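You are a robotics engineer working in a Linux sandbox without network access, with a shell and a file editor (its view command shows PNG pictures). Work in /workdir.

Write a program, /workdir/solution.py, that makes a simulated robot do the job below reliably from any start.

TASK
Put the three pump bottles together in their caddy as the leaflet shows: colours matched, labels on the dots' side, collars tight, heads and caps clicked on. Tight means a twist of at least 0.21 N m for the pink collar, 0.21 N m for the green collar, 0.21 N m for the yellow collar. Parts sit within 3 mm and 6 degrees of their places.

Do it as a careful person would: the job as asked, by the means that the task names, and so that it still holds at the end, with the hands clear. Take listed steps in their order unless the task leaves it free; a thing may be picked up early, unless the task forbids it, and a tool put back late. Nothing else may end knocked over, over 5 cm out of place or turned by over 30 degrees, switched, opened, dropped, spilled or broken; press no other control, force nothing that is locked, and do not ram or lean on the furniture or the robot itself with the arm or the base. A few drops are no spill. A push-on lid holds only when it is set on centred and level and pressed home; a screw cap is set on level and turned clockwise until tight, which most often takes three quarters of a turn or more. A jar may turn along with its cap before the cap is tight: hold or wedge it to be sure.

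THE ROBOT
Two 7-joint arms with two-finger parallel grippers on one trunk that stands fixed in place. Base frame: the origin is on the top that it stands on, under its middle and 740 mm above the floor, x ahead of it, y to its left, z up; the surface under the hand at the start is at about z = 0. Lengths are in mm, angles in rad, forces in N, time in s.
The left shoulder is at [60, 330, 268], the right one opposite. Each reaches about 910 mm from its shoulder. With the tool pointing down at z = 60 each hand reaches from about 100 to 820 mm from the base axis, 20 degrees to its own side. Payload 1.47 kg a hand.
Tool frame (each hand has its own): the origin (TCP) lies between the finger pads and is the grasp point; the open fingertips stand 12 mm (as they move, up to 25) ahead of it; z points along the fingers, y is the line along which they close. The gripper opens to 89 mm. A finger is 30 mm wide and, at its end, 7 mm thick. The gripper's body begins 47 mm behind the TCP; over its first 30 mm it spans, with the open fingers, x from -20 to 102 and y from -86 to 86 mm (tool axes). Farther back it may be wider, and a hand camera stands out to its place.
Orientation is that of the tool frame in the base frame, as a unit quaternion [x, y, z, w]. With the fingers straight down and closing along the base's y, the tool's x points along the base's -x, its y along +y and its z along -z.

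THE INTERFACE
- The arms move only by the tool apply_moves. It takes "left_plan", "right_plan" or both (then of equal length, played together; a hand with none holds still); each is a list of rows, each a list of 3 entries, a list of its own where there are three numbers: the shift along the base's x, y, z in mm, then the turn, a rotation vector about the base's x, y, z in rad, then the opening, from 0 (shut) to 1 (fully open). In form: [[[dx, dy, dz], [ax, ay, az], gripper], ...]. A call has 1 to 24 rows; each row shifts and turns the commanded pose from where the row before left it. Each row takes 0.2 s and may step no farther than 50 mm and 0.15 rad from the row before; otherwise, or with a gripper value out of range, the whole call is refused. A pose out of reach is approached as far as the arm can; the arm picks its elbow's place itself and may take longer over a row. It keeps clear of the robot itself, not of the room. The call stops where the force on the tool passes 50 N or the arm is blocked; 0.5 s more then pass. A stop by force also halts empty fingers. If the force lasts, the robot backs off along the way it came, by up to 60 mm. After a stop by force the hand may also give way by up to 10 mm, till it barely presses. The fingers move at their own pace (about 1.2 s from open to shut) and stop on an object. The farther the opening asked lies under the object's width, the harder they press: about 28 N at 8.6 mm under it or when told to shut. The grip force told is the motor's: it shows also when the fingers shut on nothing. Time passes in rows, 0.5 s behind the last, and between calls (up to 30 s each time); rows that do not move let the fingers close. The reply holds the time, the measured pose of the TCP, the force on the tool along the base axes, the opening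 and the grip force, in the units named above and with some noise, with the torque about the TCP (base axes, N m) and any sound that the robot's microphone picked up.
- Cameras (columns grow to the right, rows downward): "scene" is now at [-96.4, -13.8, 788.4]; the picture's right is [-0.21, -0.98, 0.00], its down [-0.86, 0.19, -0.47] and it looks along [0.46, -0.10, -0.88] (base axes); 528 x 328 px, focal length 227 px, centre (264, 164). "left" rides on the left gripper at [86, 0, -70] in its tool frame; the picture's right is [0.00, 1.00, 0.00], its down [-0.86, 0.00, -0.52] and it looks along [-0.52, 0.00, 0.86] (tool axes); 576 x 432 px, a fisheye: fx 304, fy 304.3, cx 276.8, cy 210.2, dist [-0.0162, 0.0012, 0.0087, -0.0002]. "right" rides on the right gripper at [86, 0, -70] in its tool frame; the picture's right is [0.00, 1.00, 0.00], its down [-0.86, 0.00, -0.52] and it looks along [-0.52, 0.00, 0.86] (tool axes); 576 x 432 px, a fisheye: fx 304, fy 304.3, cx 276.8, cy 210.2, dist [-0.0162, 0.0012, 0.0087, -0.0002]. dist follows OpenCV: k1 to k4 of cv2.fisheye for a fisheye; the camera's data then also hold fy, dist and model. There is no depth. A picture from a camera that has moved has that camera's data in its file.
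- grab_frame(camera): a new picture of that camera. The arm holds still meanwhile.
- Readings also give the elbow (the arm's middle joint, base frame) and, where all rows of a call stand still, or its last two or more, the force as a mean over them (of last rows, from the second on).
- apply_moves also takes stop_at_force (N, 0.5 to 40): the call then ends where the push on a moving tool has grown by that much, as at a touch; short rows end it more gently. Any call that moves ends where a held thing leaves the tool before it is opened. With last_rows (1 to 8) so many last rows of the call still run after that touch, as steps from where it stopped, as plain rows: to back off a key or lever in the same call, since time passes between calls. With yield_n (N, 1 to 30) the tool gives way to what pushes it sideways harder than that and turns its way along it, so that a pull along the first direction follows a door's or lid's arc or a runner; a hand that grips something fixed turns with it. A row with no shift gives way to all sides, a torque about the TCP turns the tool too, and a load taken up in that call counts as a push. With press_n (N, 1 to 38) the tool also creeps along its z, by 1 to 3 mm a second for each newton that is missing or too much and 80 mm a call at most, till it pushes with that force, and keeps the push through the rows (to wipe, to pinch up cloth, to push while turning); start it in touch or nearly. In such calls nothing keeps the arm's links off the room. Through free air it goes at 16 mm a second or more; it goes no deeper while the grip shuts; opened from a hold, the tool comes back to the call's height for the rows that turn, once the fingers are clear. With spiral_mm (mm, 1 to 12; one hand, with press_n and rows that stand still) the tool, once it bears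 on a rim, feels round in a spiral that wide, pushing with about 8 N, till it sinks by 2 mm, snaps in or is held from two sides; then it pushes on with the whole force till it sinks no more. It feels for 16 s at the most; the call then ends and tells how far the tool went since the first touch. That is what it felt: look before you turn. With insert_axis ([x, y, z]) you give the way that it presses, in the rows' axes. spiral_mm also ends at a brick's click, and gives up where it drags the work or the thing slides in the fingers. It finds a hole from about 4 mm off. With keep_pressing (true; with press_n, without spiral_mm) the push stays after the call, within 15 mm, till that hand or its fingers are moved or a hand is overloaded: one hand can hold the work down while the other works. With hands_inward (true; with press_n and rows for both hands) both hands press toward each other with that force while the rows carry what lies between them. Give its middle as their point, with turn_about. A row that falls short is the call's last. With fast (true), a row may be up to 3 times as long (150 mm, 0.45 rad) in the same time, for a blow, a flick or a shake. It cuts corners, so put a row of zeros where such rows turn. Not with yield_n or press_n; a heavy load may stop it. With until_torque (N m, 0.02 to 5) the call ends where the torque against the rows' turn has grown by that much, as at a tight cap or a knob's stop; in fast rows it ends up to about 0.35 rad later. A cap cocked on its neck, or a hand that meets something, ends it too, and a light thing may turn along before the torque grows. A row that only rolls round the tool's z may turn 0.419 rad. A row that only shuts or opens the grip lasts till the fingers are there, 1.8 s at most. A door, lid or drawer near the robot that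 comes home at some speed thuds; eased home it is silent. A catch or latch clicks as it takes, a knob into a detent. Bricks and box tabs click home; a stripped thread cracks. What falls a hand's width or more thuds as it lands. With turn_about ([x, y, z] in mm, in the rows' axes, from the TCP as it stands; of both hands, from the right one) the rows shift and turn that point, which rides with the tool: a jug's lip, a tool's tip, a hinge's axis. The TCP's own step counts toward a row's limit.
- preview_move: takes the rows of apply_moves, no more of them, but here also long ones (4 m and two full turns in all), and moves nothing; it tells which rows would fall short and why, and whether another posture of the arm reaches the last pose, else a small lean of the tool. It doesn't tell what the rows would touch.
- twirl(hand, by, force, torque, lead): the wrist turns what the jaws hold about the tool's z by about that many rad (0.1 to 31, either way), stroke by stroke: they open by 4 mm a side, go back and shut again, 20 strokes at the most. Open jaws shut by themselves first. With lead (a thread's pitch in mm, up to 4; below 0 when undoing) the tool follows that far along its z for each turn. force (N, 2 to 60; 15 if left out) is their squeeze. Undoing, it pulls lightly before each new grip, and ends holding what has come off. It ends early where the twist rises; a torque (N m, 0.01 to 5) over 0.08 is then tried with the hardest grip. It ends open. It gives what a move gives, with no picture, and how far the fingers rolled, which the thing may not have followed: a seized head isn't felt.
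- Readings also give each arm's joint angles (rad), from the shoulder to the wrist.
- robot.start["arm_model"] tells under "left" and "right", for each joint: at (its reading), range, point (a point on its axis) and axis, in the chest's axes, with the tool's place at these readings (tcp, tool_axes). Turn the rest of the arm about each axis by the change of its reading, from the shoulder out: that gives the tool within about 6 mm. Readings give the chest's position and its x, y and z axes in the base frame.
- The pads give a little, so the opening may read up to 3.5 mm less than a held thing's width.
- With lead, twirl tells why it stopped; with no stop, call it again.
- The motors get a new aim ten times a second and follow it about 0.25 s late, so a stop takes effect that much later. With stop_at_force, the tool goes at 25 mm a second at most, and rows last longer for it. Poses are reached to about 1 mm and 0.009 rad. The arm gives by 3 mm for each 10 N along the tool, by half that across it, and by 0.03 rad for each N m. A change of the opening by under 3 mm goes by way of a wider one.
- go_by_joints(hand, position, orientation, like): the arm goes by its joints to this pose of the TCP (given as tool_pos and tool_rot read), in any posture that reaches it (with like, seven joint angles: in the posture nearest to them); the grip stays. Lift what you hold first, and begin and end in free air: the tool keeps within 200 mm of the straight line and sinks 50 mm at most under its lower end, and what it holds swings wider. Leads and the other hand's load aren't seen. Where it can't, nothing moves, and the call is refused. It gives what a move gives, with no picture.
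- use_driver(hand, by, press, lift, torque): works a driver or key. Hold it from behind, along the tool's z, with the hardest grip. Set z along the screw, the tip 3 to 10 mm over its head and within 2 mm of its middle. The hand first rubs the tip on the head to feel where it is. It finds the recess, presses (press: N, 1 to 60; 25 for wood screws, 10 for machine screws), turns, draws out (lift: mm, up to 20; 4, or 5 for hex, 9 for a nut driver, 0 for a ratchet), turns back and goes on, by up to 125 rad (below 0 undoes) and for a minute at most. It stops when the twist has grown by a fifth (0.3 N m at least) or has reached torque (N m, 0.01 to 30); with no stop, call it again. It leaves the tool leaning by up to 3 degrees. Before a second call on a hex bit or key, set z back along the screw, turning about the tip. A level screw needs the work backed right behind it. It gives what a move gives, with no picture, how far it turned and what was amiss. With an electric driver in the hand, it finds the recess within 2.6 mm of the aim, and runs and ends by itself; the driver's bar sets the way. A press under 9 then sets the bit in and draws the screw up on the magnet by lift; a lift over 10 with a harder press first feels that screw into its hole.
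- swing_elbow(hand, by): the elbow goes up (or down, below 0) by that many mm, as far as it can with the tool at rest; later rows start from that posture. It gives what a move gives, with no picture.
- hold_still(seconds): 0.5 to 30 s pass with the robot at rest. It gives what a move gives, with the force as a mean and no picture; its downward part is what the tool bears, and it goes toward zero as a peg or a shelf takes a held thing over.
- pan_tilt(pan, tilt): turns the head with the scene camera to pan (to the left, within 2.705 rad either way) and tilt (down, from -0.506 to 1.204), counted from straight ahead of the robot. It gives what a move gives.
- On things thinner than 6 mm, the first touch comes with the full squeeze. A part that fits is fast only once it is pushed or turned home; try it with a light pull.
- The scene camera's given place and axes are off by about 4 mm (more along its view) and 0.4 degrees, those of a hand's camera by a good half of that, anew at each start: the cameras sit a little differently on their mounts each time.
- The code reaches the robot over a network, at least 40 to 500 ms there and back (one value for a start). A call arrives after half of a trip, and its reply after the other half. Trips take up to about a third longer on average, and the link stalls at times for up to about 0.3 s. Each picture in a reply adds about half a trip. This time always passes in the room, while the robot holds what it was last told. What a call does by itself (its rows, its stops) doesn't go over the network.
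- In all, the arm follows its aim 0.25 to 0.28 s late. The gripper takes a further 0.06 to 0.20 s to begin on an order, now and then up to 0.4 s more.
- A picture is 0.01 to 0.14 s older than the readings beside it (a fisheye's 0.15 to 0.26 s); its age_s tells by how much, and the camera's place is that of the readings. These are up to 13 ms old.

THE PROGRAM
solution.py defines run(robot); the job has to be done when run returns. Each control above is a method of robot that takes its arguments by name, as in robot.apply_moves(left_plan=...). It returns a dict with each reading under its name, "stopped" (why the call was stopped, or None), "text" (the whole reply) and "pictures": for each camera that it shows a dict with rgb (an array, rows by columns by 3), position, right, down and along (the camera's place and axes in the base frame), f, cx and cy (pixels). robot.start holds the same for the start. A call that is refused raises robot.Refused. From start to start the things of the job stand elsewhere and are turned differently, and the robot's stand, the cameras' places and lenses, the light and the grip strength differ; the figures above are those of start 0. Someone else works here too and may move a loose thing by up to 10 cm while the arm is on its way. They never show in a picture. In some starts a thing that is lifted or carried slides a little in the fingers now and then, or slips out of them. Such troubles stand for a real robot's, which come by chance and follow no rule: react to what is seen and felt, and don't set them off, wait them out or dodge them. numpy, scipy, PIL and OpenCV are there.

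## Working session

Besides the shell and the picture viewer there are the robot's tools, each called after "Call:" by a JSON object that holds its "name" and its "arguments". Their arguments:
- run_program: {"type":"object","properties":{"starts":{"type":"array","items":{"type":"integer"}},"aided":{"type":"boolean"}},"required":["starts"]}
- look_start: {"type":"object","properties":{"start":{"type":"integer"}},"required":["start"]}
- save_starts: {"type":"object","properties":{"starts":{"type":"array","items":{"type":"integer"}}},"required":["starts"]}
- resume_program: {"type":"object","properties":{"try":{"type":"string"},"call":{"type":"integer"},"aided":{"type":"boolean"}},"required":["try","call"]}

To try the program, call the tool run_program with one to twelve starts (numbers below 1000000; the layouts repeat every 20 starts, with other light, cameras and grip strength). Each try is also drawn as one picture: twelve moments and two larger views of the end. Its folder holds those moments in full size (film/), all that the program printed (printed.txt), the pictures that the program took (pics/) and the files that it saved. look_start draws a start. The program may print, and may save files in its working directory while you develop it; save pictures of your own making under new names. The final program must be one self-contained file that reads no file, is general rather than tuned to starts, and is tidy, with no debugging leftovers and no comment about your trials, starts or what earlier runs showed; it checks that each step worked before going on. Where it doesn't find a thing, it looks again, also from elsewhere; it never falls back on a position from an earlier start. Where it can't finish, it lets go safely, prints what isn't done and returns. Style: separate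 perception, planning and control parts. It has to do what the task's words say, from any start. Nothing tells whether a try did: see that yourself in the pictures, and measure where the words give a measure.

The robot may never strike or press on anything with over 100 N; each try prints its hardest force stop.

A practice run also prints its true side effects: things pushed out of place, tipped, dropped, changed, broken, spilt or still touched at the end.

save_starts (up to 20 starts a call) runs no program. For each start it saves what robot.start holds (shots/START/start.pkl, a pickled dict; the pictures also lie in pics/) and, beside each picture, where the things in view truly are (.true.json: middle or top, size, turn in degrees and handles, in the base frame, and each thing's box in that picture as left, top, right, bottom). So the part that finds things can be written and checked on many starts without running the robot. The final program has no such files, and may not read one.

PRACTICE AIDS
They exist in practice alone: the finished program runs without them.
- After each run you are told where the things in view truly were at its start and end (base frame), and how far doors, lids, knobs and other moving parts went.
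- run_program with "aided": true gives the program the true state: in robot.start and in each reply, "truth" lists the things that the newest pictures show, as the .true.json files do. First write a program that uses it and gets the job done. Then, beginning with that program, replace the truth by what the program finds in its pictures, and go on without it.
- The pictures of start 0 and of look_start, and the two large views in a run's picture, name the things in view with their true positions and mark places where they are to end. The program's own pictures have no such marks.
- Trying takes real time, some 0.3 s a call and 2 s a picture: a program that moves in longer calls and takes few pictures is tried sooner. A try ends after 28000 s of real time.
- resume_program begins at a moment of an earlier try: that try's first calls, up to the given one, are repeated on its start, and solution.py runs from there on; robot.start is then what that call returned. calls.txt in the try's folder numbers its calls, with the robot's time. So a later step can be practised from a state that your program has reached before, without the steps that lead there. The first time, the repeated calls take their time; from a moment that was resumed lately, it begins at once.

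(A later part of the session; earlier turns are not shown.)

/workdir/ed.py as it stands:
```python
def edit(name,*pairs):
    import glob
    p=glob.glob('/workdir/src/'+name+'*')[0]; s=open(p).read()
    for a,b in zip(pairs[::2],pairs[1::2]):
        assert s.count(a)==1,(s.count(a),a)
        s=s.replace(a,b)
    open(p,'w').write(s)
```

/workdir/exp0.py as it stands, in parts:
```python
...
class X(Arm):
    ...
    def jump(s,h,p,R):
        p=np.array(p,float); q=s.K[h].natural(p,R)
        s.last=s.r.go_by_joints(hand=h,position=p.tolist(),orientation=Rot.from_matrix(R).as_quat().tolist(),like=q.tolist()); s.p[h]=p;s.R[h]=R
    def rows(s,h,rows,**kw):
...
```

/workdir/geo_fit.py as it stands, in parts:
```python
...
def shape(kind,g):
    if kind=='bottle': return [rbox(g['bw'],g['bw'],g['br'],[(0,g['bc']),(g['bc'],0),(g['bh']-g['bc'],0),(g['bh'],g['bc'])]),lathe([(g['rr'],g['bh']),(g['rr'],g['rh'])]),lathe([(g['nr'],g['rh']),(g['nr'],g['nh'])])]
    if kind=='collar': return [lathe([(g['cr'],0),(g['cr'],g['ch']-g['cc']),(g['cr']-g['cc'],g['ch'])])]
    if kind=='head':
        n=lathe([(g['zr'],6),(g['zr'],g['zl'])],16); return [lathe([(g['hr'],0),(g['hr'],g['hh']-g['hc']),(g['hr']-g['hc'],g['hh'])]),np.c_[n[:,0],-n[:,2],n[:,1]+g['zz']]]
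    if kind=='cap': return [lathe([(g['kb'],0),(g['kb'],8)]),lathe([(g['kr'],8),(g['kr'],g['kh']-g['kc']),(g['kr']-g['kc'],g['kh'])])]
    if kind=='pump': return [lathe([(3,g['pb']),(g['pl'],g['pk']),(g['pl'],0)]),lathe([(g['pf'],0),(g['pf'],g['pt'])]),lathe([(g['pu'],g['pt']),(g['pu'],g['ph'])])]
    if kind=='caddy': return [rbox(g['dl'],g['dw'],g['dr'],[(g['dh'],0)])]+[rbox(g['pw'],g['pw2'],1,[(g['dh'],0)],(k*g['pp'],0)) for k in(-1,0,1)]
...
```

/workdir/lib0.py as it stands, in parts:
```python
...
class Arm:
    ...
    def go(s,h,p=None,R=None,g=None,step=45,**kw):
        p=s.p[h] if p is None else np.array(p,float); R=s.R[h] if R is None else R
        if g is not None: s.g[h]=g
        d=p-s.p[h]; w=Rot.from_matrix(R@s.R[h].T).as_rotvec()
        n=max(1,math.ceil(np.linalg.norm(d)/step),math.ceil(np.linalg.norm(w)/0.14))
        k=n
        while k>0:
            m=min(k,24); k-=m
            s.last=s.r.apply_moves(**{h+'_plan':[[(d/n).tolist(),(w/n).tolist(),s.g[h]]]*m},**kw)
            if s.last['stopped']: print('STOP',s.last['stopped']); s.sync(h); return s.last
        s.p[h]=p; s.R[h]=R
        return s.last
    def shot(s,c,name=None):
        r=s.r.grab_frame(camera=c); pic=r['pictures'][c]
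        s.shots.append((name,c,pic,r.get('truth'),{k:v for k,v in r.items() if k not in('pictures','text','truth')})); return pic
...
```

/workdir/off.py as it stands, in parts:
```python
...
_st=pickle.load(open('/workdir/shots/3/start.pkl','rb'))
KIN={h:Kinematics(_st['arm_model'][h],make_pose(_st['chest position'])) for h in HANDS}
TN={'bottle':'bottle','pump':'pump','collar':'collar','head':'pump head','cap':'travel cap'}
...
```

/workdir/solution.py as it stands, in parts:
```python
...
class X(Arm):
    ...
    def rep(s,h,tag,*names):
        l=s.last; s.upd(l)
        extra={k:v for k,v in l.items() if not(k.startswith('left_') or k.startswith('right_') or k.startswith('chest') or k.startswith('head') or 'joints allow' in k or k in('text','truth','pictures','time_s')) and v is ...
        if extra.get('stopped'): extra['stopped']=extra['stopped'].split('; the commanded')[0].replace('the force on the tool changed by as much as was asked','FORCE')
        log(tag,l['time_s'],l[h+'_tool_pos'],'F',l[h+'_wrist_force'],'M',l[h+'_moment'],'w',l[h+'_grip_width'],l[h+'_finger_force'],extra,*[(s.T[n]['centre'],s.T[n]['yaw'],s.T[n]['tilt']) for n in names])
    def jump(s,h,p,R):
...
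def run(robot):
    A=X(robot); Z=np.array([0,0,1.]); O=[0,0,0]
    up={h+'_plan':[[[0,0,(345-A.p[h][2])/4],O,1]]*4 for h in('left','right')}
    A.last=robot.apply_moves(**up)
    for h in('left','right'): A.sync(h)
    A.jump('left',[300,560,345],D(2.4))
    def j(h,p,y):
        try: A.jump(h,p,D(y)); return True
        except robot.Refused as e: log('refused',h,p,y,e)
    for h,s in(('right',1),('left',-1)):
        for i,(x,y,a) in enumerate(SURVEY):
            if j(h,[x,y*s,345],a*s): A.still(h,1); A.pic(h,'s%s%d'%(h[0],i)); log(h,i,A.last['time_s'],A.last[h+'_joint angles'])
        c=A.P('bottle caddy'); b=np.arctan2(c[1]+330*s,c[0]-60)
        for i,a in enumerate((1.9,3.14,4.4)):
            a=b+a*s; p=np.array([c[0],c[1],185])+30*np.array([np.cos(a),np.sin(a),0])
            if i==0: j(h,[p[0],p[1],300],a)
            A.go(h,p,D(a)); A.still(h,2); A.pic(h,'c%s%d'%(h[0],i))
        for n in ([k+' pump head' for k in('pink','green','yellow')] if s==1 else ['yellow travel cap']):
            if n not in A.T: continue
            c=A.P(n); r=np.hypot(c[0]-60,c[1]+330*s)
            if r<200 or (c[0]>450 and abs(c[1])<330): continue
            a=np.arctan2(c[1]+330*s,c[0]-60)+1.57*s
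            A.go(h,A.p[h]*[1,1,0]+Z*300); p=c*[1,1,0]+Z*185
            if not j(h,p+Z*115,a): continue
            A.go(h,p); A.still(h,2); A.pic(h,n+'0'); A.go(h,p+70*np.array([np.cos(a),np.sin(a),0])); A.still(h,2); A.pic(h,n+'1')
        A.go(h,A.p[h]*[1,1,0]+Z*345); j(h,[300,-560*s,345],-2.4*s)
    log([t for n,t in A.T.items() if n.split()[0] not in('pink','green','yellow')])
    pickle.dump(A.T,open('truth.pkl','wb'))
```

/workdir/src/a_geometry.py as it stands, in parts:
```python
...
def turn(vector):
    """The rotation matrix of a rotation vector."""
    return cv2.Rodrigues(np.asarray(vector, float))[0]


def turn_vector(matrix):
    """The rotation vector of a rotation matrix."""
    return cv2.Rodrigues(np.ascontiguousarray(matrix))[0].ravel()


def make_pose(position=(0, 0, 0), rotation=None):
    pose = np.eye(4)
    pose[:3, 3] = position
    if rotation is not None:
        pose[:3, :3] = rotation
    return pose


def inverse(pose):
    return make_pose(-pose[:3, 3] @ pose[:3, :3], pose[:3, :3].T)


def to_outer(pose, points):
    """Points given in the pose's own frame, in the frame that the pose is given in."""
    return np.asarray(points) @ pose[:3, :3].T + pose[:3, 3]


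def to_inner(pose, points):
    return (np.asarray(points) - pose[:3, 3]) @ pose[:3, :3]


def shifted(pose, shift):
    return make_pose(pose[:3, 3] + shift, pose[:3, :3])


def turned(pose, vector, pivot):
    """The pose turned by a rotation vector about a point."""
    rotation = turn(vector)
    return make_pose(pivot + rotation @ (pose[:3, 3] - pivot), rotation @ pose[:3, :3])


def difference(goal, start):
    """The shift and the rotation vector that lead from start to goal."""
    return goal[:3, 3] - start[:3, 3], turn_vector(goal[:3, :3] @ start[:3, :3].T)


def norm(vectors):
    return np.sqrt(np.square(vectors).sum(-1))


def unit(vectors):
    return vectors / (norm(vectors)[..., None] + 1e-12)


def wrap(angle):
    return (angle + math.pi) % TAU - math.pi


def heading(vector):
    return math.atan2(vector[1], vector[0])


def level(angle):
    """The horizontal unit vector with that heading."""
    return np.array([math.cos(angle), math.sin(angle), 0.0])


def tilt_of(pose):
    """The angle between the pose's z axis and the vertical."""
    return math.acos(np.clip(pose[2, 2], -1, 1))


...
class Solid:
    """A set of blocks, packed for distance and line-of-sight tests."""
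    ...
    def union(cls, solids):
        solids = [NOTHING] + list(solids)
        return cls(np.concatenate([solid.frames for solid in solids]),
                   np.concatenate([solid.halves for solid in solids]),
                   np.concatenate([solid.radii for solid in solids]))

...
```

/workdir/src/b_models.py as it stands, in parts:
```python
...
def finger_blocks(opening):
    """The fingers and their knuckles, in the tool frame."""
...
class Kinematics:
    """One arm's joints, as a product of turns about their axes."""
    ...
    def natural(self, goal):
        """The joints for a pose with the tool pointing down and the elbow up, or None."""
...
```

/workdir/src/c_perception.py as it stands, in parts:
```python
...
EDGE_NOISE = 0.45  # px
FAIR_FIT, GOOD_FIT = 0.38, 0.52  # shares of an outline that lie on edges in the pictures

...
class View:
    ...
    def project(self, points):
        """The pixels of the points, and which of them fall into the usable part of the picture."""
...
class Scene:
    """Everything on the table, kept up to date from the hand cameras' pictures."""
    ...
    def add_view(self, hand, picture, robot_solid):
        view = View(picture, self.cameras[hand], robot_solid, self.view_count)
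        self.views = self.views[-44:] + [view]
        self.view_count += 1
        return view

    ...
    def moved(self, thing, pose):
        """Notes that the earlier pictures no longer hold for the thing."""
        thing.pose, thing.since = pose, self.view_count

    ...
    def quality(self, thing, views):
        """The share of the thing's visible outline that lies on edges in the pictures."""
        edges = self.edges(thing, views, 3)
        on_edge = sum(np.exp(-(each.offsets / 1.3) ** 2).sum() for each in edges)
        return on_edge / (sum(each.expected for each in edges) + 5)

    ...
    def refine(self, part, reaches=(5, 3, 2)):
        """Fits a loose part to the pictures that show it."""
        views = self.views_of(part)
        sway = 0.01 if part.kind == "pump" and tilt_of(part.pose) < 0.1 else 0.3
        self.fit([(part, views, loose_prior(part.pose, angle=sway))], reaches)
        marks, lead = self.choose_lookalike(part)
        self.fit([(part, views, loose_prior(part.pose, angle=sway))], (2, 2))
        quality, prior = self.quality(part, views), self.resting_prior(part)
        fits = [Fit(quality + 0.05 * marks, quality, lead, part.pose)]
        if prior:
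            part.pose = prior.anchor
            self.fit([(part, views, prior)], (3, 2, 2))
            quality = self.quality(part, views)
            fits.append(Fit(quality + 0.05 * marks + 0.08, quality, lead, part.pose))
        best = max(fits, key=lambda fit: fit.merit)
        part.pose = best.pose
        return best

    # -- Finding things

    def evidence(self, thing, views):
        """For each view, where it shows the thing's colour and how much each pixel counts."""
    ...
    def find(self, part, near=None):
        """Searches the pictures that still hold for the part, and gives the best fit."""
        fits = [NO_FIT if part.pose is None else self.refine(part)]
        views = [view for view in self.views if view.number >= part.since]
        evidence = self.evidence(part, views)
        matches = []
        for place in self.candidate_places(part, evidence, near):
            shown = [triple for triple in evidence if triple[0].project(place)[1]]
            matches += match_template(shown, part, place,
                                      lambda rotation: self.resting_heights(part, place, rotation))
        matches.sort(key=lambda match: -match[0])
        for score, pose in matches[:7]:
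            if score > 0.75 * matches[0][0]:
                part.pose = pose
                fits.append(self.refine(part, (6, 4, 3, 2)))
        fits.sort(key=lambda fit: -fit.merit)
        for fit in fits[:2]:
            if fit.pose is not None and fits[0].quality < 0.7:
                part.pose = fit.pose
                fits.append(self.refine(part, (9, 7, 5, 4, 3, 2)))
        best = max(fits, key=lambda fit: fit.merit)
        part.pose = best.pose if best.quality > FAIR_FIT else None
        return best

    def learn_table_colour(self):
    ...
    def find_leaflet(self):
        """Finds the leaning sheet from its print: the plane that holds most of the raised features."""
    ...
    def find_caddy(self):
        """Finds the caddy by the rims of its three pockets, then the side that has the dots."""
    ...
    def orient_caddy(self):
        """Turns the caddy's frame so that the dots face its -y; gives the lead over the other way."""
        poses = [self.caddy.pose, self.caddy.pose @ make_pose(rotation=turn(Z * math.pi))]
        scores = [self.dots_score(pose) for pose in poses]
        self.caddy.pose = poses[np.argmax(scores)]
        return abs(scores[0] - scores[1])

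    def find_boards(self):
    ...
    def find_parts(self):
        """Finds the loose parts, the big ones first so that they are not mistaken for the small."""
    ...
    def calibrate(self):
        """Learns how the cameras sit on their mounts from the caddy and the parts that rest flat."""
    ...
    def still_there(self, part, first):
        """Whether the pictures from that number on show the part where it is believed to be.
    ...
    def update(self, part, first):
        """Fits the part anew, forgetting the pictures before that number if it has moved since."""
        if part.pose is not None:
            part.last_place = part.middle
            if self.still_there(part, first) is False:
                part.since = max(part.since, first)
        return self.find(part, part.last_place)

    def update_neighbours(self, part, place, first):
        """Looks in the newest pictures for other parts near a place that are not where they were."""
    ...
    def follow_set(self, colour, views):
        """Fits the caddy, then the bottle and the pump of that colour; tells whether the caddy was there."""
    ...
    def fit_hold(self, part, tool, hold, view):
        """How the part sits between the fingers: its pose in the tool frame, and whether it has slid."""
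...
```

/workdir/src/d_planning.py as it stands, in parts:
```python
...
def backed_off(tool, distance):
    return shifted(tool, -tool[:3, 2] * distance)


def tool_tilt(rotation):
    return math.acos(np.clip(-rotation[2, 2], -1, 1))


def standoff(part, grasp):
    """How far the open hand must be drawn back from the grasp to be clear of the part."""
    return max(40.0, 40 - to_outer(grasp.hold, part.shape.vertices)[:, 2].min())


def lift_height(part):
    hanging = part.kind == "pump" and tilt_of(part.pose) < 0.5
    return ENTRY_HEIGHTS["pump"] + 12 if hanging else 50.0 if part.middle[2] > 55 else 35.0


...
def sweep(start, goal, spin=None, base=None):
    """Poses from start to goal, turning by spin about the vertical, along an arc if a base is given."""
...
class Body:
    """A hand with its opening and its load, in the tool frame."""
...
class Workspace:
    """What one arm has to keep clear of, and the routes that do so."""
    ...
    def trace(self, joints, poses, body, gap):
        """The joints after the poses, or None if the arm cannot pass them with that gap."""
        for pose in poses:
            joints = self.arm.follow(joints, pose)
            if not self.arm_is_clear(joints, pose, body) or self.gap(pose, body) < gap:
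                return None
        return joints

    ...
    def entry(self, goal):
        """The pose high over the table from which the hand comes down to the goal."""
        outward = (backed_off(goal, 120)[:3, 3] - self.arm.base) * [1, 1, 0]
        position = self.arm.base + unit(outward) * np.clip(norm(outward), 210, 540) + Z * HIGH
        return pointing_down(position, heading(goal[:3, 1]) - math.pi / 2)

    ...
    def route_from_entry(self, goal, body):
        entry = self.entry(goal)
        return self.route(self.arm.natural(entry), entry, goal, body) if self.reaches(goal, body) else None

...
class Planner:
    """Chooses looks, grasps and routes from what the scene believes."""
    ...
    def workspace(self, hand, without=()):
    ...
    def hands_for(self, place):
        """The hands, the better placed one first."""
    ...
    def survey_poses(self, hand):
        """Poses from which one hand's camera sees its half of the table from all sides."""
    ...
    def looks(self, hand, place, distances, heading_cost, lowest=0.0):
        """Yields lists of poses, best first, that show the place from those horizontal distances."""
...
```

View /workdir/v/a.png

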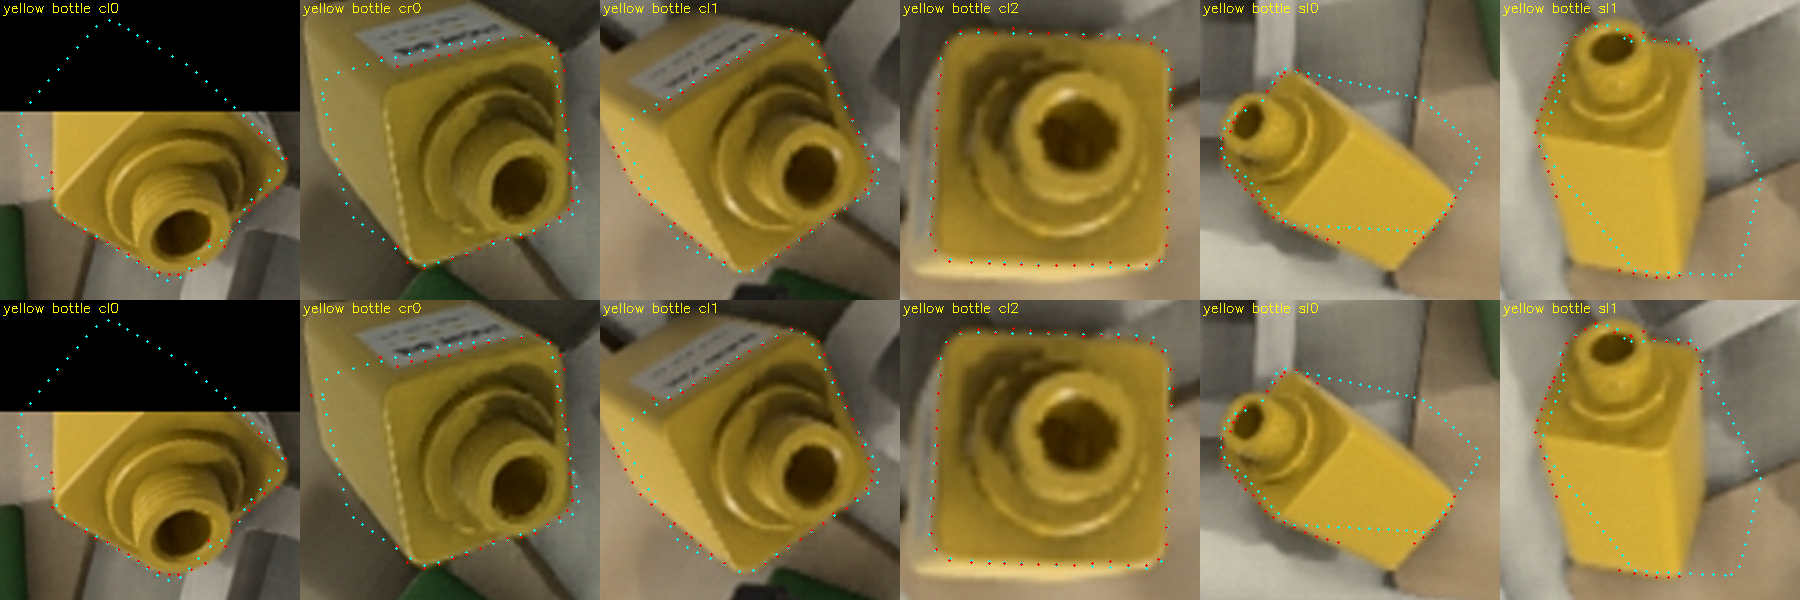

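```bash
cd /workdir && python3 - <<'E'
from ed import edit
edit('c_','''        fits.sort(key=lambda fit: -fit.merit)
        for fit in fits[:2]:
            if fit.pose is not None and fits[0].quality < 0.7:
                part.pose = fit.pose
                fits.append(self.refine(part, (9, 7, 5, 4, 3, 2)))
        best = max(fits, key=lambda fit: fit.merit)
''','''        best = max(fits, key=lambda fit: fit.merit)
        if best.pose is not None and best.quality < 0.6 and (part.kind != "pump" or tilt_of(best.pose) > 0.1):
            for twist in np.vstack([np.eye(3), -np.eye(3)]) * [0.2, 0.2, 0.4]:
                part.pose = best.pose @ turned(np.eye(4), twist, part.shape.middle)
                fits.append(self.refine(part, (9, 7, 5, 4, 3, 2)))
            best = max(fits, key=lambda fit: fit.merit)
''')
E
cat > src/e_control.py <<'E'


# ======================================================================================
# Control
# ======================================================================================

class Setback(Exception):
    """A step did not work. It may work when it is tried again."""


class Rig:
    """The robot's two arms with their cameras, and its latest readings."""

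    MAX_ROWS = 24

    def __init__(self, robot, scene):
        self.robot, self.scene, self.reading = robot, scene, robot.start
        chest = make_pose(self.reading["chest position"], np.array(self.reading["chest axes"]).T)
        self.arms = {hand: Kinematics(robot.start["arm_model"][hand], chest) for hand in HANDS}
        self.openings = dict.fromkeys(HANDS, FULL_OPENING)
        self.biases = dict.fromkeys(HANDS, np.zeros(3))
        self.snapped = False

    def call(self, control, **arguments):
        """Runs one of the robot's controls; gives the reason why it stopped early, if it did."""
        try:
            self.reading = getattr(self.robot, control)(**arguments)
        except self.robot.Refused as refusal:
            raise Setback(f"{control} was refused: {refusal}") from refusal
        self.snapped |= "snap" in str(self.reading.get("heard"))
        return self.reading.get("stopped")

    def tool(self, hand):
        """The tool's pose, in line with the places that its camera's pictures give."""
        return make_pose(self.reading[f"{hand}_tool_pos"] + self.biases[hand],
                         Rotation.from_quat(self.reading[f"{hand}_tool_rot"]).as_matrix())

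    def joints(self, hand):
        return np.array(self.reading[f"{hand}_joint angles"])

    def width(self, hand):
        return self.reading[f"{hand}_grip_width"]

    def steps(self, hand, steps, **options):
        """Plays (shift, turn) steps; gives the reason for a stop."""
        opening = self.openings[hand] / FULL_OPENING
        rows = [[shift.tolist(), rotation.tolist(), opening] for shift, rotation in steps]
        for start in range(0, len(rows), self.MAX_ROWS):
            stopped = self.call("apply_moves", **{f"{hand}_plan": rows[start:start + self.MAX_ROWS]}, **options)
            if stopped:
                return stopped
        return None

    def rest(self, hand, rows=1, **options):
        return self.steps(hand, np.zeros((rows, 2, 3)), **options)

    def grip(self, hand, opening):
        self.openings[hand] = float(min(opening, FULL_OPENING))
        self.rest(hand)

    def move(self, hand, poses):
        """Goes through the poses in free air."""
        poses = [self.tool(hand)] + sweep(self.tool(hand), poses[0]) + list(poses[1:])
        stopped = self.steps(hand, map(difference, poses[1:], poses))
        if stopped or norm(self.tool(hand)[:3, 3] - poses[-1][:3, 3]) > 15:
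            raise Setback(f"the {hand} hand did not arrive: {stopped}")

    def settle(self, hand, goal, tolerance=0.4):
        """Corrects the last millimetres, as far as the joints' friction lets it."""
        for attempt in range(6):
            shift, rotation = difference(goal, self.tool(hand))
            if norm(shift * [1, 1, 0.5]) < tolerance * (1 + attempt / 8) and norm(rotation) < 0.007:
                return
            self.move(hand, [goal, goal])

    def feel(self, hand, goal, force, stride=5.0):
        """Goes straight towards the goal; tells whether that much force stopped the hand."""
        shift, rotation = difference(goal, self.tool(hand))
        count = math.ceil(max(norm(shift) / stride, norm(rotation) / TURN_STRIDE, 1e-6))
        return bool(self.steps(hand, [(shift / count, rotation / count)] * count, stop_at_force=force))

    def jump(self, hand, pose):
        """Goes to a pose high over the table, in the arm's natural posture."""
        joints = self.arms[hand].natural(pose)
        stopped = "out of reach" if joints is None else self.call(
            "go_by_joints", hand=hand, position=pose[:3, 3].tolist(),
            orientation=Rotation.from_matrix(pose[:3, :3]).as_quat().tolist(), like=joints.tolist())
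        if stopped:
            raise Setback(f"the {hand} hand did not arrive: {stopped}")

    def photo(self, hand):
        """Adds a picture from the hand's camera to the scene."""
        self.rest(hand)
        self.call("grab_frame", camera=hand)
        solids = []
        for each in HANDS:
            blocks = finger_blocks(self.width(each)) + (HAND_BODY + HAND_CAMERA) * (each != hand)
            solids += [Solid.of(blocks).at(self.tool(each)), Solid.of(self.arms[each].blocks(self.joints(each)))]
        view = self.scene.add_view(hand, self.reading["pictures"][hand], Solid.union(solids))
        self.biases[hand] = (view.told_pose @ inverse(CAMERA_MOUNT))[:3, 3] - self.reading[f"{hand}_tool_pos"]
        return view


class Load:
    """A part in a hand: the grasp as it is believed to be now, and the pose that the part was taken from."""

    def __init__(self, hand, part, grasp, origin):
        self.hand, self.part, self.grasp, self.origin = hand, part, grasp, origin

    def tool_for(self, pose):
        return pose @ inverse(self.grasp.hold)

    @property
    def body(self):
        return Body(self.grasp.width, self.part, self.grasp.hold)


# How a part goes into its seat: the heights above it at which it is centred before it meets an opening,
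# the height under which it has gone in, the force that ends the descent, and the step between tries.
Mating = namedtuple("Mating", "gates inside force step")
MATINGS = {"bottle": Mating((33,), 3.0, 6.0, 1.2), "pump": Mating((100, 31), 3.0, 4.0, 2.0),
           "collar": Mating((46, 18), 12.4, 5.0, 1.0), "head": Mating((10.5,), 7.2, 4.0, 0.7),
           "cap": Mating((61, 29), 3.7, 6.0, 1.0)}
PRESS_FORCES = {"head": 12.0, "cap": 15.0}
COLLAR_TORQUE, COLLAR_PITCH = 0.3, 3.0


class Hands:
    """Looking, picking, carrying and fitting, by one hand at a time while the other is parked."""

    def __init__(self, rig, scene, planner):
        self.rig, self.scene, self.planner = rig, scene, planner
        self.load = None

    # -- With the hand empty

    def rise(self, hand):
        tool = self.rig.tool(hand)
        if tool[2, 3] < HIGH - 15 or tool_tilt(tool) > 0.2:
            space = self.planner.workspace(hand)
            route = space.route(self.rig.joints(hand), tool, space.entry(tool), Body(self.rig.width(hand)))
            self.rig.move(hand, route.poses if route else [shifted(tool, Z * (HIGH - tool[2, 3]))])

    def park(self, hand):
        park = self.planner.parks[hand]
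        if not self.planner.alike(self.rig.tool(hand), park):
            self.rise(hand)
            self.rig.jump(hand, park)

    def travel(self, hand, goal, opening=FULL_OPENING):
        """Brings the hand to the goal in the posture that the planner counts on."""
        self.park(other_hand(hand))
        space, rig = self.planner.workspace(hand), self.rig
        planned = space.route_from_entry(goal, Body(opening))
        if planned is None:
            raise Setback("there is no clear way")
        route = space.route(rig.joints(hand), rig.tool(hand), goal, Body(max(opening, rig.width(hand))))
        if route is None or len(route.poses) > 30 or abs(route.joints - planned.joints).max() > 0.3:
            self.rise(hand)
            rig.jump(hand, space.entry(goal))
            route = planned
        rig.openings[hand] = opening
        rig.move(hand, route.poses)

    def look(self, place, distances, heading_cost=None, lowest=0.0, hands=None):
        """Takes pictures of a place from those horizontal distances."""
        for hand in hands or self.planner.hands_for(place):
            now = heading(self.rig.tool(hand)[:3, 1]) - math.pi / 2
            cost = heading_cost or (lambda looking: 0.3 * abs(wrap(looking - now)))
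            for poses in self.planner.looks(hand, place, distances, cost, lowest):
                for pose in poses:
                    self.travel(hand, pose)
                    self.rig.photo(hand)
                return

    def pick(self, hand, part, grasp):
        """Takes hold of the part after a last look at it, and lifts it."""
        rig, scene = self.rig, self.scene
        planned = part.pose
        self.travel(hand, backed_off(planned @ inverse(grasp.hold), standoff(part, grasp)), grasp.opening)
        first = rig.photo(hand).number
        if scene.still_there(part, first) is False:
            raise Setback("it is no longer where it was")
        grasp = self.planner.adjusted(grasp, planned, scene.refine(part).pose, part.kind)
        tool = part.pose @ inverse(grasp.hold)
        hover = backed_off(tool, standoff(part, grasp))
        rig.settle(hand, hover, 1.0)
        if rig.feel(hand, backed_off(tool, 2.5), 7.0):
            self.planner.failures.append(tool)
            rig.move(hand, [hover])
            raise Setback("the fingers met something on the way to it")
        rig.settle(hand, tool, 0.6)
        rig.grip(hand, 0)
        if not -3.5 < rig.width(hand) - grasp.width < (7.5 if part.kind == "head" and tilt_of(part.pose) > 0.9 else 2):
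            self.planner.failures.append(tool)
            width = rig.width(hand)
            rig.grip(hand, grasp.opening)
            rig.move(hand, [hover])
            raise Setback(f"the fingers shut to {width} mm")
        tool = rig.tool(hand)
        grasp = grasp._replace(hold=clamped(inverse(tool) @ part.pose, part), width=rig.width(hand))
        self.load = Load(hand, part, grasp, tool @ grasp.hold)
        lifted = shifted(tool, Z * lift_height(part))
        scene.moved(part, None)
        self.carry([lifted])

    # -- With a load

    def check_load(self):
        """Makes sure that the part is still between the fingers."""
        load = self.load
        if self.rig.width(load.hand) < GRIPS[load.part.kind].width - 5:
            load.part.last_place = to_outer(self.rig.tool(load.hand) @ load.grasp.hold, load.part.shape.middle)
            self.scene.moved(load.part, None)
            self.load = None
            raise Setback("it slipped out of the fingers")

    def carry(self, poses):
        try:
            self.rig.move(self.load.hand, poses)
        finally:
            self.check_load()

    def feel(self, goal, force, stride=5.0):
        touched = self.rig.feel(self.load.hand, goal, force, stride)
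        self.check_load()
        return touched

    def settle(self, goal, tolerance=0.4):
        try:
            self.rig.settle(self.load.hand, goal, tolerance)
        finally:
            self.check_load()

    def look_past_load(self):
        """Takes a picture and reads from it how the part sits in the hand; gives it and whether the part slid."""
        load = self.load
        view = self.rig.photo(load.hand)
        self.check_load()
        tool = self.rig.tool(load.hand)
        hold, slid = self.scene.fit_hold(load.part, tool, load.grasp.hold, view)
        load.grasp = load.grasp._replace(hold=hold)
        view.robot_solid = Solid.union([view.robot_solid, load.part.at(tool @ hold).solid])
        return view, slid

    def deliver(self):
        """Carries the part to over its seat or a free spot; gives the pose that it is to get there."""
        load = self.load
        delivery = self.planner.delivery(self.planner.workspace(load.hand), self.rig.joints(load.hand),
                                         self.rig.tool(load.hand), load.part, load.grasp)
        if delivery is None:
            self.planner.failures.append(load.tool_for(load.origin))
            raise Setback("there is no clear way to carry it")
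        self.carry(delivery.route.poses)
        return delivery.goal

    def let_go(self):
        """Opens the fingers and draws the hand back."""
        load, rig = self.load, self.rig
        tool = rig.tool(load.hand)
        rig.grip(load.hand, max(load.grasp.width + 10, load.grasp.opening))
        self.load = None
        self.scene.moved(load.part, tool @ load.grasp.hold)
        rig.move(load.hand, [backed_off(tool, standoff(load.part, load.grasp))])

    def set_down(self, goal):
        """Lowers the part from over the goal till it rests, and lets go."""
        load = self.load
        self.look_past_load()
        tool = load.tool_for(goal)
        self.carry([shifted(tool, Z * (self.rig.tool(load.hand)[2, 3] - tool[2, 3]))])
        if not self.feel(shifted(tool, Z * 4), 4.0):
            self.feel(shifted(tool, Z * -6), 3.0, 1.5)
        self.let_go()

    def put_back(self):
        """Returns the part to where it was taken from."""
        load, rig = self.load, self.rig
        over = shifted(load.tool_for(load.origin), Z * lift_height(load.part.at(load.origin)))
        route = self.planner.workspace(load.hand).route(rig.joints(load.hand), rig.tool(load.hand), over, load.body)
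        if route is None:
            load.grasp = load.grasp._replace(attitude=rig.tool(load.hand)[:3, :3])
            self.set_down(self.deliver())
        else:
            self.carry(route.poses)
            self.set_down(load.origin)

    # -- Putting together

    def aim(self, goal):
        """Measures the seat and the part in the hand together; gives the tool's pose at the seat."""
        load, rig = self.load, self.rig
        over = rig.tool(load.hand)
        views = []
        beyond = self.planner.overhead_pose(load, rig.joints(load.hand), over)
        if beyond is not None:
            self.carry(beyond + beyond[-1:])
            views.append(self.look_past_load()[0])
            self.carry(beyond[-2::-1] + [over])
        views.append(self.look_past_load()[0])
        if not self.scene.follow_set(load.part.colour, views):
            raise Setback("the caddy is no longer where it was")
        seat = self.scene.seat(load.part)
        if load.part.kind not in ("bottle", "head"):
            seat[:3, :3] = goal[:3, :3]
        return load.tool_for(seat)

    def lower_into(self, tool):
        """Lowers the part into its seat. Where it meets a rim, it tries again a little to the side."""
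        load = self.load
        mating = MATINGS[load.part.kind]
        height = self.rig.tool(load.hand)[2, 3] - tool[2, 3]
        over = shifted(tool, Z * height)
        ahead = heading(tool[:3, 1]) - math.pi / 2
        tries = [np.zeros(3)] + [mating.step * rank * level(ahead + way) for rank in (1, 2)
                                 for way in np.array([0, 2, 1, 3]) * TAU / 4]
        self.carry([over])
        for offset in tries:
            aim = shifted(tool, offset)
            for gate in (gate for gate in mating.gates if gate < height):
                if self.feel(shifted(aim, Z * gate), mating.force):
                    break
                self.settle(shifted(aim, Z * gate))
            else:
                self.feel(shifted(aim, Z * (mating.inside - 5)), mating.force, 1.0 if mating.gates[-1] < 20 else 2.5)
            height = self.rig.tool(load.hand)[2, 3] - tool[2, 3]
            if height < mating.inside:
                return aim
            height = min([gate for gate in mating.gates if gate > height], default=height + 3) + 0.1
            self.carry([shifted(aim, Z * height)])
        self.carry([over])
        raise Setback("it does not go in")

    def press_home(self, tool):
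        """Pushes a head or a cap down till it clicks."""
        force = PRESS_FORCES[self.load.part.kind]
        for _ in range(3):
            if self.rig.snapped:
                return
            self.feel(shifted(tool, Z * -force / 3), force, 1.0)

    def screw_on(self):
        """Turns the collar down its thread till the twist is well over what counts as tight."""
        hand = self.load.hand
        self.rig.rest(hand, 4, press_n=6.0)
        for _ in range(6):
            stopped = self.rig.call("twirl", hand=hand, by=2 * TAU, force=15.0, torque=COLLAR_TORQUE, lead=COLLAR_PITCH)
            if "torque asked for" in str(stopped):
                return True
        return False

    def fit(self):
        """Puts the part in the hand into its seat; tells whether it felt and sounded right."""
        kind = self.load.part.kind
        tool = self.aim(self.deliver())
        self.rig.snapped = False
        tool = self.lower_into(tool)
        fast = True
        if kind == "collar":
            fast = self.screw_on()
        elif kind in PRESS_FORCES:
            self.press_home(tool)
            fast = self.rig.snapped
        self.let_go()
        return fast
E
cat > src/f_job.py <<'E'


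# ======================================================================================
# The job
# ======================================================================================

class Job:
    """Works through the leaflet's steps, checking each part before going on."""

    TRIES = 7

    def __init__(self, robot):
        self.scene = Scene()
        self.rig = Rig(robot, self.scene)
        self.planner = Planner(self.scene, self.rig.arms)
        self.hands = Hands(self.rig, self.scene, self.planner)

    def photograph_table(self):
        for hand in HANDS:
            self.hands.park(other_hand(hand))
            self.hands.rise(hand)
            self.rig.openings[hand] = FULL_OPENING
            for pose in self.planner.survey_poses(hand):
                self.rig.jump(hand, pose)
                self.rig.photo(hand)

    def survey(self):
        """Finds the furniture and the parts, and learns how the cameras sit."""
        scene = self.scene
        for _ in range(3):
            self.photograph_table()
            scene.learn_table_colour()
            if scene.find_caddy() > FAIR_FIT:
                break
            scene.caddy.since = scene.view_count
        else:
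            raise Setback("the caddy is not to be seen")
        scene.calibrate()
        scene.find_leaflet()
        scene.find_boards()
        scene.find_parts()
        for hand in reversed(HANDS):
            for side in (-Y, Y):
                facing = heading(scene.caddy.pose[:3, :3] @ side)
                self.hands.look(to_outer(scene.caddy.pose, Z * 42), (140, 20),
                                lambda looking: 2 * abs(wrap(looking - facing)), hands=[hand])
        scene.calibrate()
        if scene.orient_caddy() < 0.15:
            self.look_for_dots()

    def look_for_dots(self):
        caddy = self.scene.caddy
        for side, x in itertools.product((-1, 1), POCKETS.values()):
            facing = heading(caddy.pose[:3, 1] * -side)
            pose = caddy.pose
            self.hands.look(to_outer(pose, [x, side * 42, 20]), (120,), lambda looking: abs(wrap(looking - facing)))
        if self.scene.orient_caddy() < 0.1:
            raise Setback("the caddy's dots are not to be seen")

    def new_side(self, part):
        """A cost of headings that favours looking at the part from where it has not been seen closely."""
        place = part.last_place if part.pose is None else part.middle
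        seen = [heading(place - view.eye) for view in self.scene.views
                if view.number >= part.since and 50 < norm((place - view.eye)[:2]) < 170 and view.project(place)[1]]
        return lambda looking: -2 * min((abs(wrap(looking - angle)) for angle in seen), default=0)

    def locate(self, part):
        """Looks at a loose part from near by till its pose is sure; searches the table if it is not there."""
        scene, searched = self.scene, False
        for attempt in range(7):
            first = scene.view_count
            if part.pose is not None:
                place = part.middle
                self.hands.look(place, (105, 25), self.new_side(part) if attempt else None)
            elif part.last_place is not None and attempt < 3:
                place = part.last_place * [1, 1, 0]
                self.hands.look(place, (170, 40), self.new_side(part), lowest=290)
            elif not searched:
                part.since, searched = first, True
                self.photograph_table()
                scene.find(part)
                continue
            else:
                break
            fit = scene.update(part, first)
            scene.update_neighbours(part, place, first)
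            if part.pose is None or norm((part.middle - place)[:2]) > 25:
                continue
            sides_matter = part.kind in ("bottle", "head")
            if attempt >= 4 or fit.quality > GOOD_FIT - 0.12 * (part.kind == "pump") and (fit.lead > 0.4 or not sides_matter):
                return
        if part.pose is None:
            raise Setback("it is not to be seen")

    def is_in_place(self, part, hand):
        """Looks whether the part sits in its seat."""
        scene = self.scene
        view = self.rig.photo(hand)
        seat = scene.seat(part)
        return True

    def install(self, part):
        """Brings one part into its seat, standing it up or moving it to a better place first if need be."""
        hands = self.hands
        for _ in range(self.TRIES):
            try:
                self.locate(part)
                plan = self.planner.grasp(part)
                if plan is None:
                    print(f"{part.name}: there is no way to take it")
                    return
                hand, grasp = plan
                hands.pick(hand, part, grasp)
                if grasp.attitude is not None:
                    hands.set_down(hands.deliver())
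                elif hands.fit() and self.is_in_place(part, hand):
                    part.pose, part.seated = self.scene.seat(part), True
                    return
            except Setback as setback:
                print(f"{part.name}: {setback}")
                self.free_hand()

    def free_hand(self):
        """Puts down what is still held."""
        if self.hands.load:
            try:
                self.hands.put_back()
            except Setback as setback:
                print(f"putting it back: {setback}")

    def assemble(self):
        parts = self.scene.parts
        for step, kind in enumerate(STEPS):
            for colour in COLOURS * 2:
                if not parts[kind, colour].seated and (step == 0 or parts[STEPS[step - 1], colour].seated):
                    self.install(parts[kind, colour])

    def finish(self):
        self.free_hand()
        for hand in HANDS:
            self.hands.rise(hand)
        missing = [part.name for part in self.scene.parts.values() if not part.seated]
        print("Not done: " + ", ".join(missing) if missing else "All three bottles are put together.")


def run(robot):
    job = Job(robot)
    try:
        job.survey()
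        job.assemble()
    except Setback as setback:
        print(f"Stopped: {setback}")
    job.finish()
E
python3 - <<'E'
from ed import edit
edit('b_','''FULL_OPENING = 89.0
''','''def other_hand(hand):
    return HANDS[1 - HANDS.index(hand)]


FULL_OPENING = 89.0
''')
edit('d_','''        other = HANDS[1 - HANDS.index(hand)]
        return Workspace(self.scene, self.arms[hand], self.parked[other], without)
''','''        return Workspace(self.scene, self.arms[hand], self.parked[other_hand(hand)], without)
''',
'''def righting_pose(part):''','''def clamped(hold, part):
    """The part's pose in the tool frame once the shutting pads have centred and squared it."""
    middle = to_outer(hold, Z * GRIPS[part.kind].height)
    closing = hold[1, :3]
    if abs(closing[2]) > 0.7 or part.kind == "bottle":
        square_on = np.round(closing / abs(closing).max() * 0.51)
    else:
        square_on = unit(closing * [1, 1, 0])
    return shifted(turned(hold, np.cross(hold[:3, :3] @ square_on, Y), middle), Y * -middle[1])


def righting_pose(part):''',
'''    @staticmethod
    def alike(first, second):''','''    @staticmethod
    def adjusted(grasp, planned, measured, kind):
        """The grasp for a part that was measured anew, where only a turn about its own axis does not matter."""
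        shift, rotation = difference(measured, planned)
        if kind != "bottle" and (kind != "head" or grasp.attitude is not None):
            spin = turn_vector(planned[:3, :3].T @ measured[:3, :3])[2]
            grasp = grasp._replace(hold=grasp.hold @ make_pose(rotation=turn(Z * spin)))
            rotation = rotation - spin * planned[:3, 2]
        if norm(shift) > 6 or norm(rotation) > 0.3:
            return None
        return grasp

    def overhead_pose(self, load, joints, over):
        """Poses that bring the camera from beside the seat to above it, or None if there is no room."""
        space, body = self.workspace(load.hand), load.body
        place = (over @ load.grasp.hold)[:3, 3]
        shift = (place - (over @ CAMERA_MOUNT)[:3, 3]) * [1, 1, 0]
        if norm(shift) > 45:
            for rise in (0, 15, 30):
                raised = shifted(over, Z * rise)
                poses = sweep(over, raised) + sweep(raised, shifted(raised, shift - unit(shift) * 25))
                if space.trace(joints, poses, body, 9) is not None:
                    return poses
        return None

    @staticmethod
    def alike(first, second):''')
edit('e_','''part.kind)
        tool = part.pose @ inverse(grasp.hold)
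''','''part.kind)
        if grasp is None:
            raise Setback("it lies otherwise than it seemed")
        tool = part.pose @ inverse(grasp.hold)
''')
E
```

```text
(no output)
```

```bash
cd /workdir && ls runs/010_start100 runs/010_start100/pics 2>/dev/null | head -20; du -sh runs/* | tail -3; df -h /workdir | tail -1; ls pics | head -3; grep -n "def shot" -A8 lib0.py; cat sh.py | head -20
```

```text
runs/010_start100:
calls.txt
film.png
log.txt
printed.txt
shots.pkl
solution.py
truth.pkl
22M	runs/010_start113
19M	runs/010_start117
20M	runs/010_start119
/dev/vda        252G  2.0G   80G   3% /
27:    def shot(s,c,name=None):
28-        r=s.r.grab_frame(camera=c); pic=r['pictures'][c]
29-        s.shots.append((name,c,pic,r.get('truth'),{k:v for k,v in r.items() if k not in('pictures','text','truth')})); return pic
30-    def save(s): pickle.dump(s.shots,open('shots.pkl','wb'))
import sys,pickle,cv2,numpy as np
# sh.py run scale cols names...
def mosaic(ims,cols,out='a'):
    H=max(i.shape[0] for i in ims);W=max(i.shape[1] for i in ims)
    rows=(len(ims)+cols-1)//cols
    M=np.zeros((H*rows,W*cols,3),np.uint8)
    for k,i in enumerate(ims): M[k//cols*H:k//cols*H+i.shape[0],k%cols*W:k%cols*W+i.shape[1]]=i
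    cv2.imwrite('v/'+out+'.png',M)
if __name__=='__main__':
    S=pickle.load(open(sys.argv[1]+'/shots.pkl','rb')); sc=float(sys.argv[2]); cols=int(sys.argv[3]); ims=[]
    for n in sys.argv[4:]:
        crop=None
        if '@' in n: n,c=n.split('@'); crop=list(map(int,c.split(',')))
        s=[s for s in S if s[0]==n][0]; im=s[2]['rgb'][...,::-1]
        if crop: im=im[crop[1]:crop[3],crop[0]:crop[2]]
        im=np.ascontiguousarray(cv2.resize(im[::-1,::-1],None,fx=sc,fy=sc,interpolation=cv2.INTER_CUBIC)); cv2.putText(im,n,(3,12),0,0.45,(0,255,255),1); ims.append(im)
    mosaic(ims,cols)
```

```bash
cd /workdir && cat > dev.py <<'E'


# ---- DEV HOOKS ----
import pickle, time, traceback, os
np.set_printoptions(precision=1, suppress=True, linewidth=250)
cv2.setNumThreads(1)
_LOG = open('log.txt', 'w'); _CL = open('calls.log', 'w')
_TN = {'bottle': 'bottle', 'pump': 'pump', 'collar': 'collar', 'head': 'pump head', 'cap': 'travel cap'}
_S = {'t': 0, 'n': 0, 'truth': {}, 'job': None}
def log(*a): print(f"{_S['t']:.0f}s #{_S['n']}", *a, file=_LOG, flush=True)
_print = print
def print(*a, **k):
    if 'file' not in k: log('PRINT', *a)
    _print(*a, **k)
def _centre(kind, pose):
    return to_outer(pose, {'bottle': [0, 0, 53], 'pump': [0, 0, -33.5], 'collar': [0, 0, 9], 'head': [0, -3, 7.5], 'cap': [0, 0, 32], 'caddy': [0, 0, 20]}[kind])
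def _truth(th): return _S['truth'].get((th.colour + ' ' + _TN[th.kind]) if th.colour else 'bottle caddy')
def _err(th, pose=None):
    pose = th.pose if pose is None else pose; t = _truth(th)
    if pose is None: return 'LOST' + (f' true {t["centre"]}' if t else '')
    if t is None: return f'{_centre(th.kind, pose)} tilt {np.degrees(tilt_of(pose)):.0f}'
    y = f" yaw{np.degrees(wrap(heading(pose[:3, 0]) - np.radians(t['yaw']))):+.0f}" if th.kind in ('bottle', 'head', 'caddy') and t['tilt'] < 5 else ''
    return f"err{_centre(th.kind, pose) - t['centre']} tilt {t['tilt']}{np.degrees(tilt_of(pose)) - t['tilt']:+.0f}{y}"
class _Proxy:
    def __init__(s, robot):
        s.robot, s.start, s.Refused = robot, dict(robot.start), robot.Refused
        s.out = None if getattr(robot, 'replay', 0) else open('replies.pkl', 'wb'); s.note('start', {}, s.start)
    def note(s, name, kw, r):
        _S['t'] = r.get('time_s', 0)
        job = _S['job']; held = job and job.hands.load and _truth(job.hands.load.part)
        for t in r.get('truth') or []:
            old = _S['truth'].get(t['name'])
            if old and 'centre' in t and old is not held and (norm(np.subtract(t['centre'], old['centre'])) > 3 or abs(t.get('tilt', 0) - old.get('tilt', 0)) > 5):
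                log('TRUTH MOVE', t['name'], old['centre'], old['yaw'], old.get('tilt'), '->', t['centre'], t['yaw'], t.get('tilt'))
            _S['truth'][t['name']] = t
        h = kw.get('hand') or kw.get('camera') or ('left' if 'left_plan' in kw else 'right')
        rows = kw.get(h + '_plan'); held = job and job.hands.load and _truth(job.hands.load.part)
        extra = {k: v for k, v in r.items() if not k.startswith(('left_', 'right_', 'chest', 'head', 'stopped in')) and v is not None and k not in ('text', 'truth', 'pictures', 'time_s', 'arm_model', 'taken') and 'joints allow' not in k}
        if extra.get('stopped'): extra['stopped'] = extra['stopped'].split('; the commanded')[0].replace('the force on the tool changed by as much as was asked', 'FORCE')
        if h + '_tool_pos' in r:
            T = make_pose(r[h + '_tool_pos'], Rotation.from_quat(r[h + '_tool_rot']).as_matrix())
            _print(_S['n'], _S['t'], name[:5], h[0], f'{len(rows)}x{np.sum([x[0] for x in rows], 0)}' if rows else '', {k: v for k, v in kw.items() if k[:4] in ('stop', 'pres', 'by', 'unti')} or '',
                   r[h + '_tool_pos'], f'y{heading(T[:3, 1]) - math.pi / 2:.2f} t{tool_tilt(T):.2f}', 'F', r[h + '_wrist_force'], 'M', r[h + '_moment'], 'w', r[h + '_grip_width'], extra or '',
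                   f"held {to_inner(T, held['centre'])} {held['tilt']}" if held else '', file=_CL, flush=True)
        if extra.get('heard') not in (None, 'snap'): log('HEARD', extra['heard'])
        if s.out:
            rec = dict(r); rec['pictures'] = {c: dict(p, rgb=cv2.imencode('.png', np.asarray(p['rgb']))[1]) for c, p in (r.get('pictures') or {}).items()} if name == 'grab_frame' else {}
            pickle.dump((name, kw, rec), s.out); s.out.flush()
    def __getattr__(s, name):
        def call(**kw):
            r = getattr(s.robot, name)(**kw); _S['n'] += 1; s.note(name, kw, r); return r
        return call
def _after(cls, name, text):
    f = getattr(cls, name)
    def g(self, *a, **k):
        t = time.process_time(); r = f(self, *a, **k); out = text(self, r, *a); t = time.process_time() - t
        if out: log(name, out, f'({t:.0f}s cpu)' if t > 3 else '')
        return r
    setattr(cls, name, g)
def _surveyed(job, r):
    return '\n   ' + '\n   '.join([f'caddy {_err(job.scene.caddy)} leaflet {job.scene.leaflet.pose is not None} boards {len(job.scene.boards)} rack {job.scene.rack.pose is not None}'] + [f'{p.name} LOST' for p in job.scene.parts.values() if p.pose is None])
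_after(Job, 'survey', _surveyed)
_after(Scene, 'orient_caddy', lambda s, r: f'{r:.2f}')
_after(Scene, 'update', lambda s, r, p, first: f'{p.name} q{r.quality:.2f} lead{r.lead:.2f} since{p.since} {_err(p)}')
_after(Planner, 'grasp', lambda s, r, p: 'NONE' if r is None else f'{p.name} {r[0]} tilt{np.degrees(tool_tilt(p.pose @ inverse(r[1].hold))):.0f}>{"seat" if r[1].attitude is None else round(np.degrees(tool_tilt(r[1].attitude)))} open{r[1].opening:.0f}')
_after(Hands, 'pick', lambda s, r, h, p, g: f'w{s.load.grasp.width} {_err(p, s.rig.tool(h) @ s.load.grasp.hold)}')
_after(Scene, 'fit_hold', lambda s, r, p, tool, hold, view: f'v{view.number} slid={r[1]} d{to_outer(r[0], p.shape.middle) - to_outer(hold, p.shape.middle)} {np.degrees(difference(r[0], hold)[1])} {_err(p, tool @ r[0])}')
_follow = Scene.follow
def _f(s, th, riders, views):
    p = th.pose; q = _follow(s, th, riders, views); log('  follow', th.name, f'q{q:.2f} d{(th.pose - p)[:2, 3]} {_err(th)}'); return q
Scene.follow = _f
_feel = Hands.feel
def _g(s, goal, force, stride=5.0):
    load = s.load; r = _feel(s, goal, force, stride)
    if load.grasp.attitude is None and (r or stride < 5):
        log('  feel', force, 'touch' if r else 'free', 'h%.1f' % ((s.rig.tool(load.hand) @ load.grasp.hold)[2, 3] - SEAT_HEIGHTS[load.part.kind]), 'off', (s.rig.tool(load.hand) - goal)[:2, 3], 'snap' * s.rig.snapped)
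    return r
Hands.feel = _g
_after(Hands, 'screw_on', lambda s, r: f'{r} {_truth(s.load.part)}')
_after(Job, 'install', lambda s, r, p: f'{p.name} seated={p.seated} {_err(p)}\n')
_run = run
_init = Job.__init__
def _i(s, robot): _init(s, robot); _S['job'] = s
Job.__init__ = _i
def run(robot):
    try: _run(_Proxy(robot))
    except Exception:
        log(traceback.format_exc()); _print(traceback.format_exc()[-600:])
    log('END cpu %.0f' % time.process_time())
E
cat > build.sh <<'E'
cd /workdir; cat src/[a-f]_*.py > solution.py; [ "$1" = final ] || cat dev.py >> solution.py; python3 -m py_compile solution.py && wc -l solution.py
E
python3 - <<'E'
from ed import edit
edit('c_','''    def fit_hold(self''','''    def seat_error(self, part, views):
        """By how much the pictures show the part above its seat, leaning, and turned; None if they do not show it."""
        seat = self.seat(part)
        trial = part.at(seat)
        spin = 0.15 if part.kind == "head" else 0.01
        self.fit([(trial, views, Prior(seat, np.eye(3), [0.4, 0.4, 6, 0.03, 0.03, spin]))], (12, 8, 5, 3, 2, 2))
        if self.quality(trial, views) < FAIR_FIT:
            return None
        shift, rotation = difference(trial.pose, seat)
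        return shift[2], norm(rotation[:2]), rotation[2]

    def fit_hold(self''')
edit('f_','''        scene = self.scene
        view = self.rig.photo(hand)
        seat = scene.seat(part)
        return True
''','''        views = [self.rig.photo(hand)]
        self.scene.follow_set(part.colour, views)
        error = self.scene.seat_error(part, views)
        return True
''')
E
cat >> dev.py <<'E'
_after(Scene, 'seat_error', lambda s, r, p, v: f'{r and np.array([r[0], np.degrees(r[1]), np.degrees(r[2])])}')
E
sh build.sh
```

```text
2288 solution.py
```

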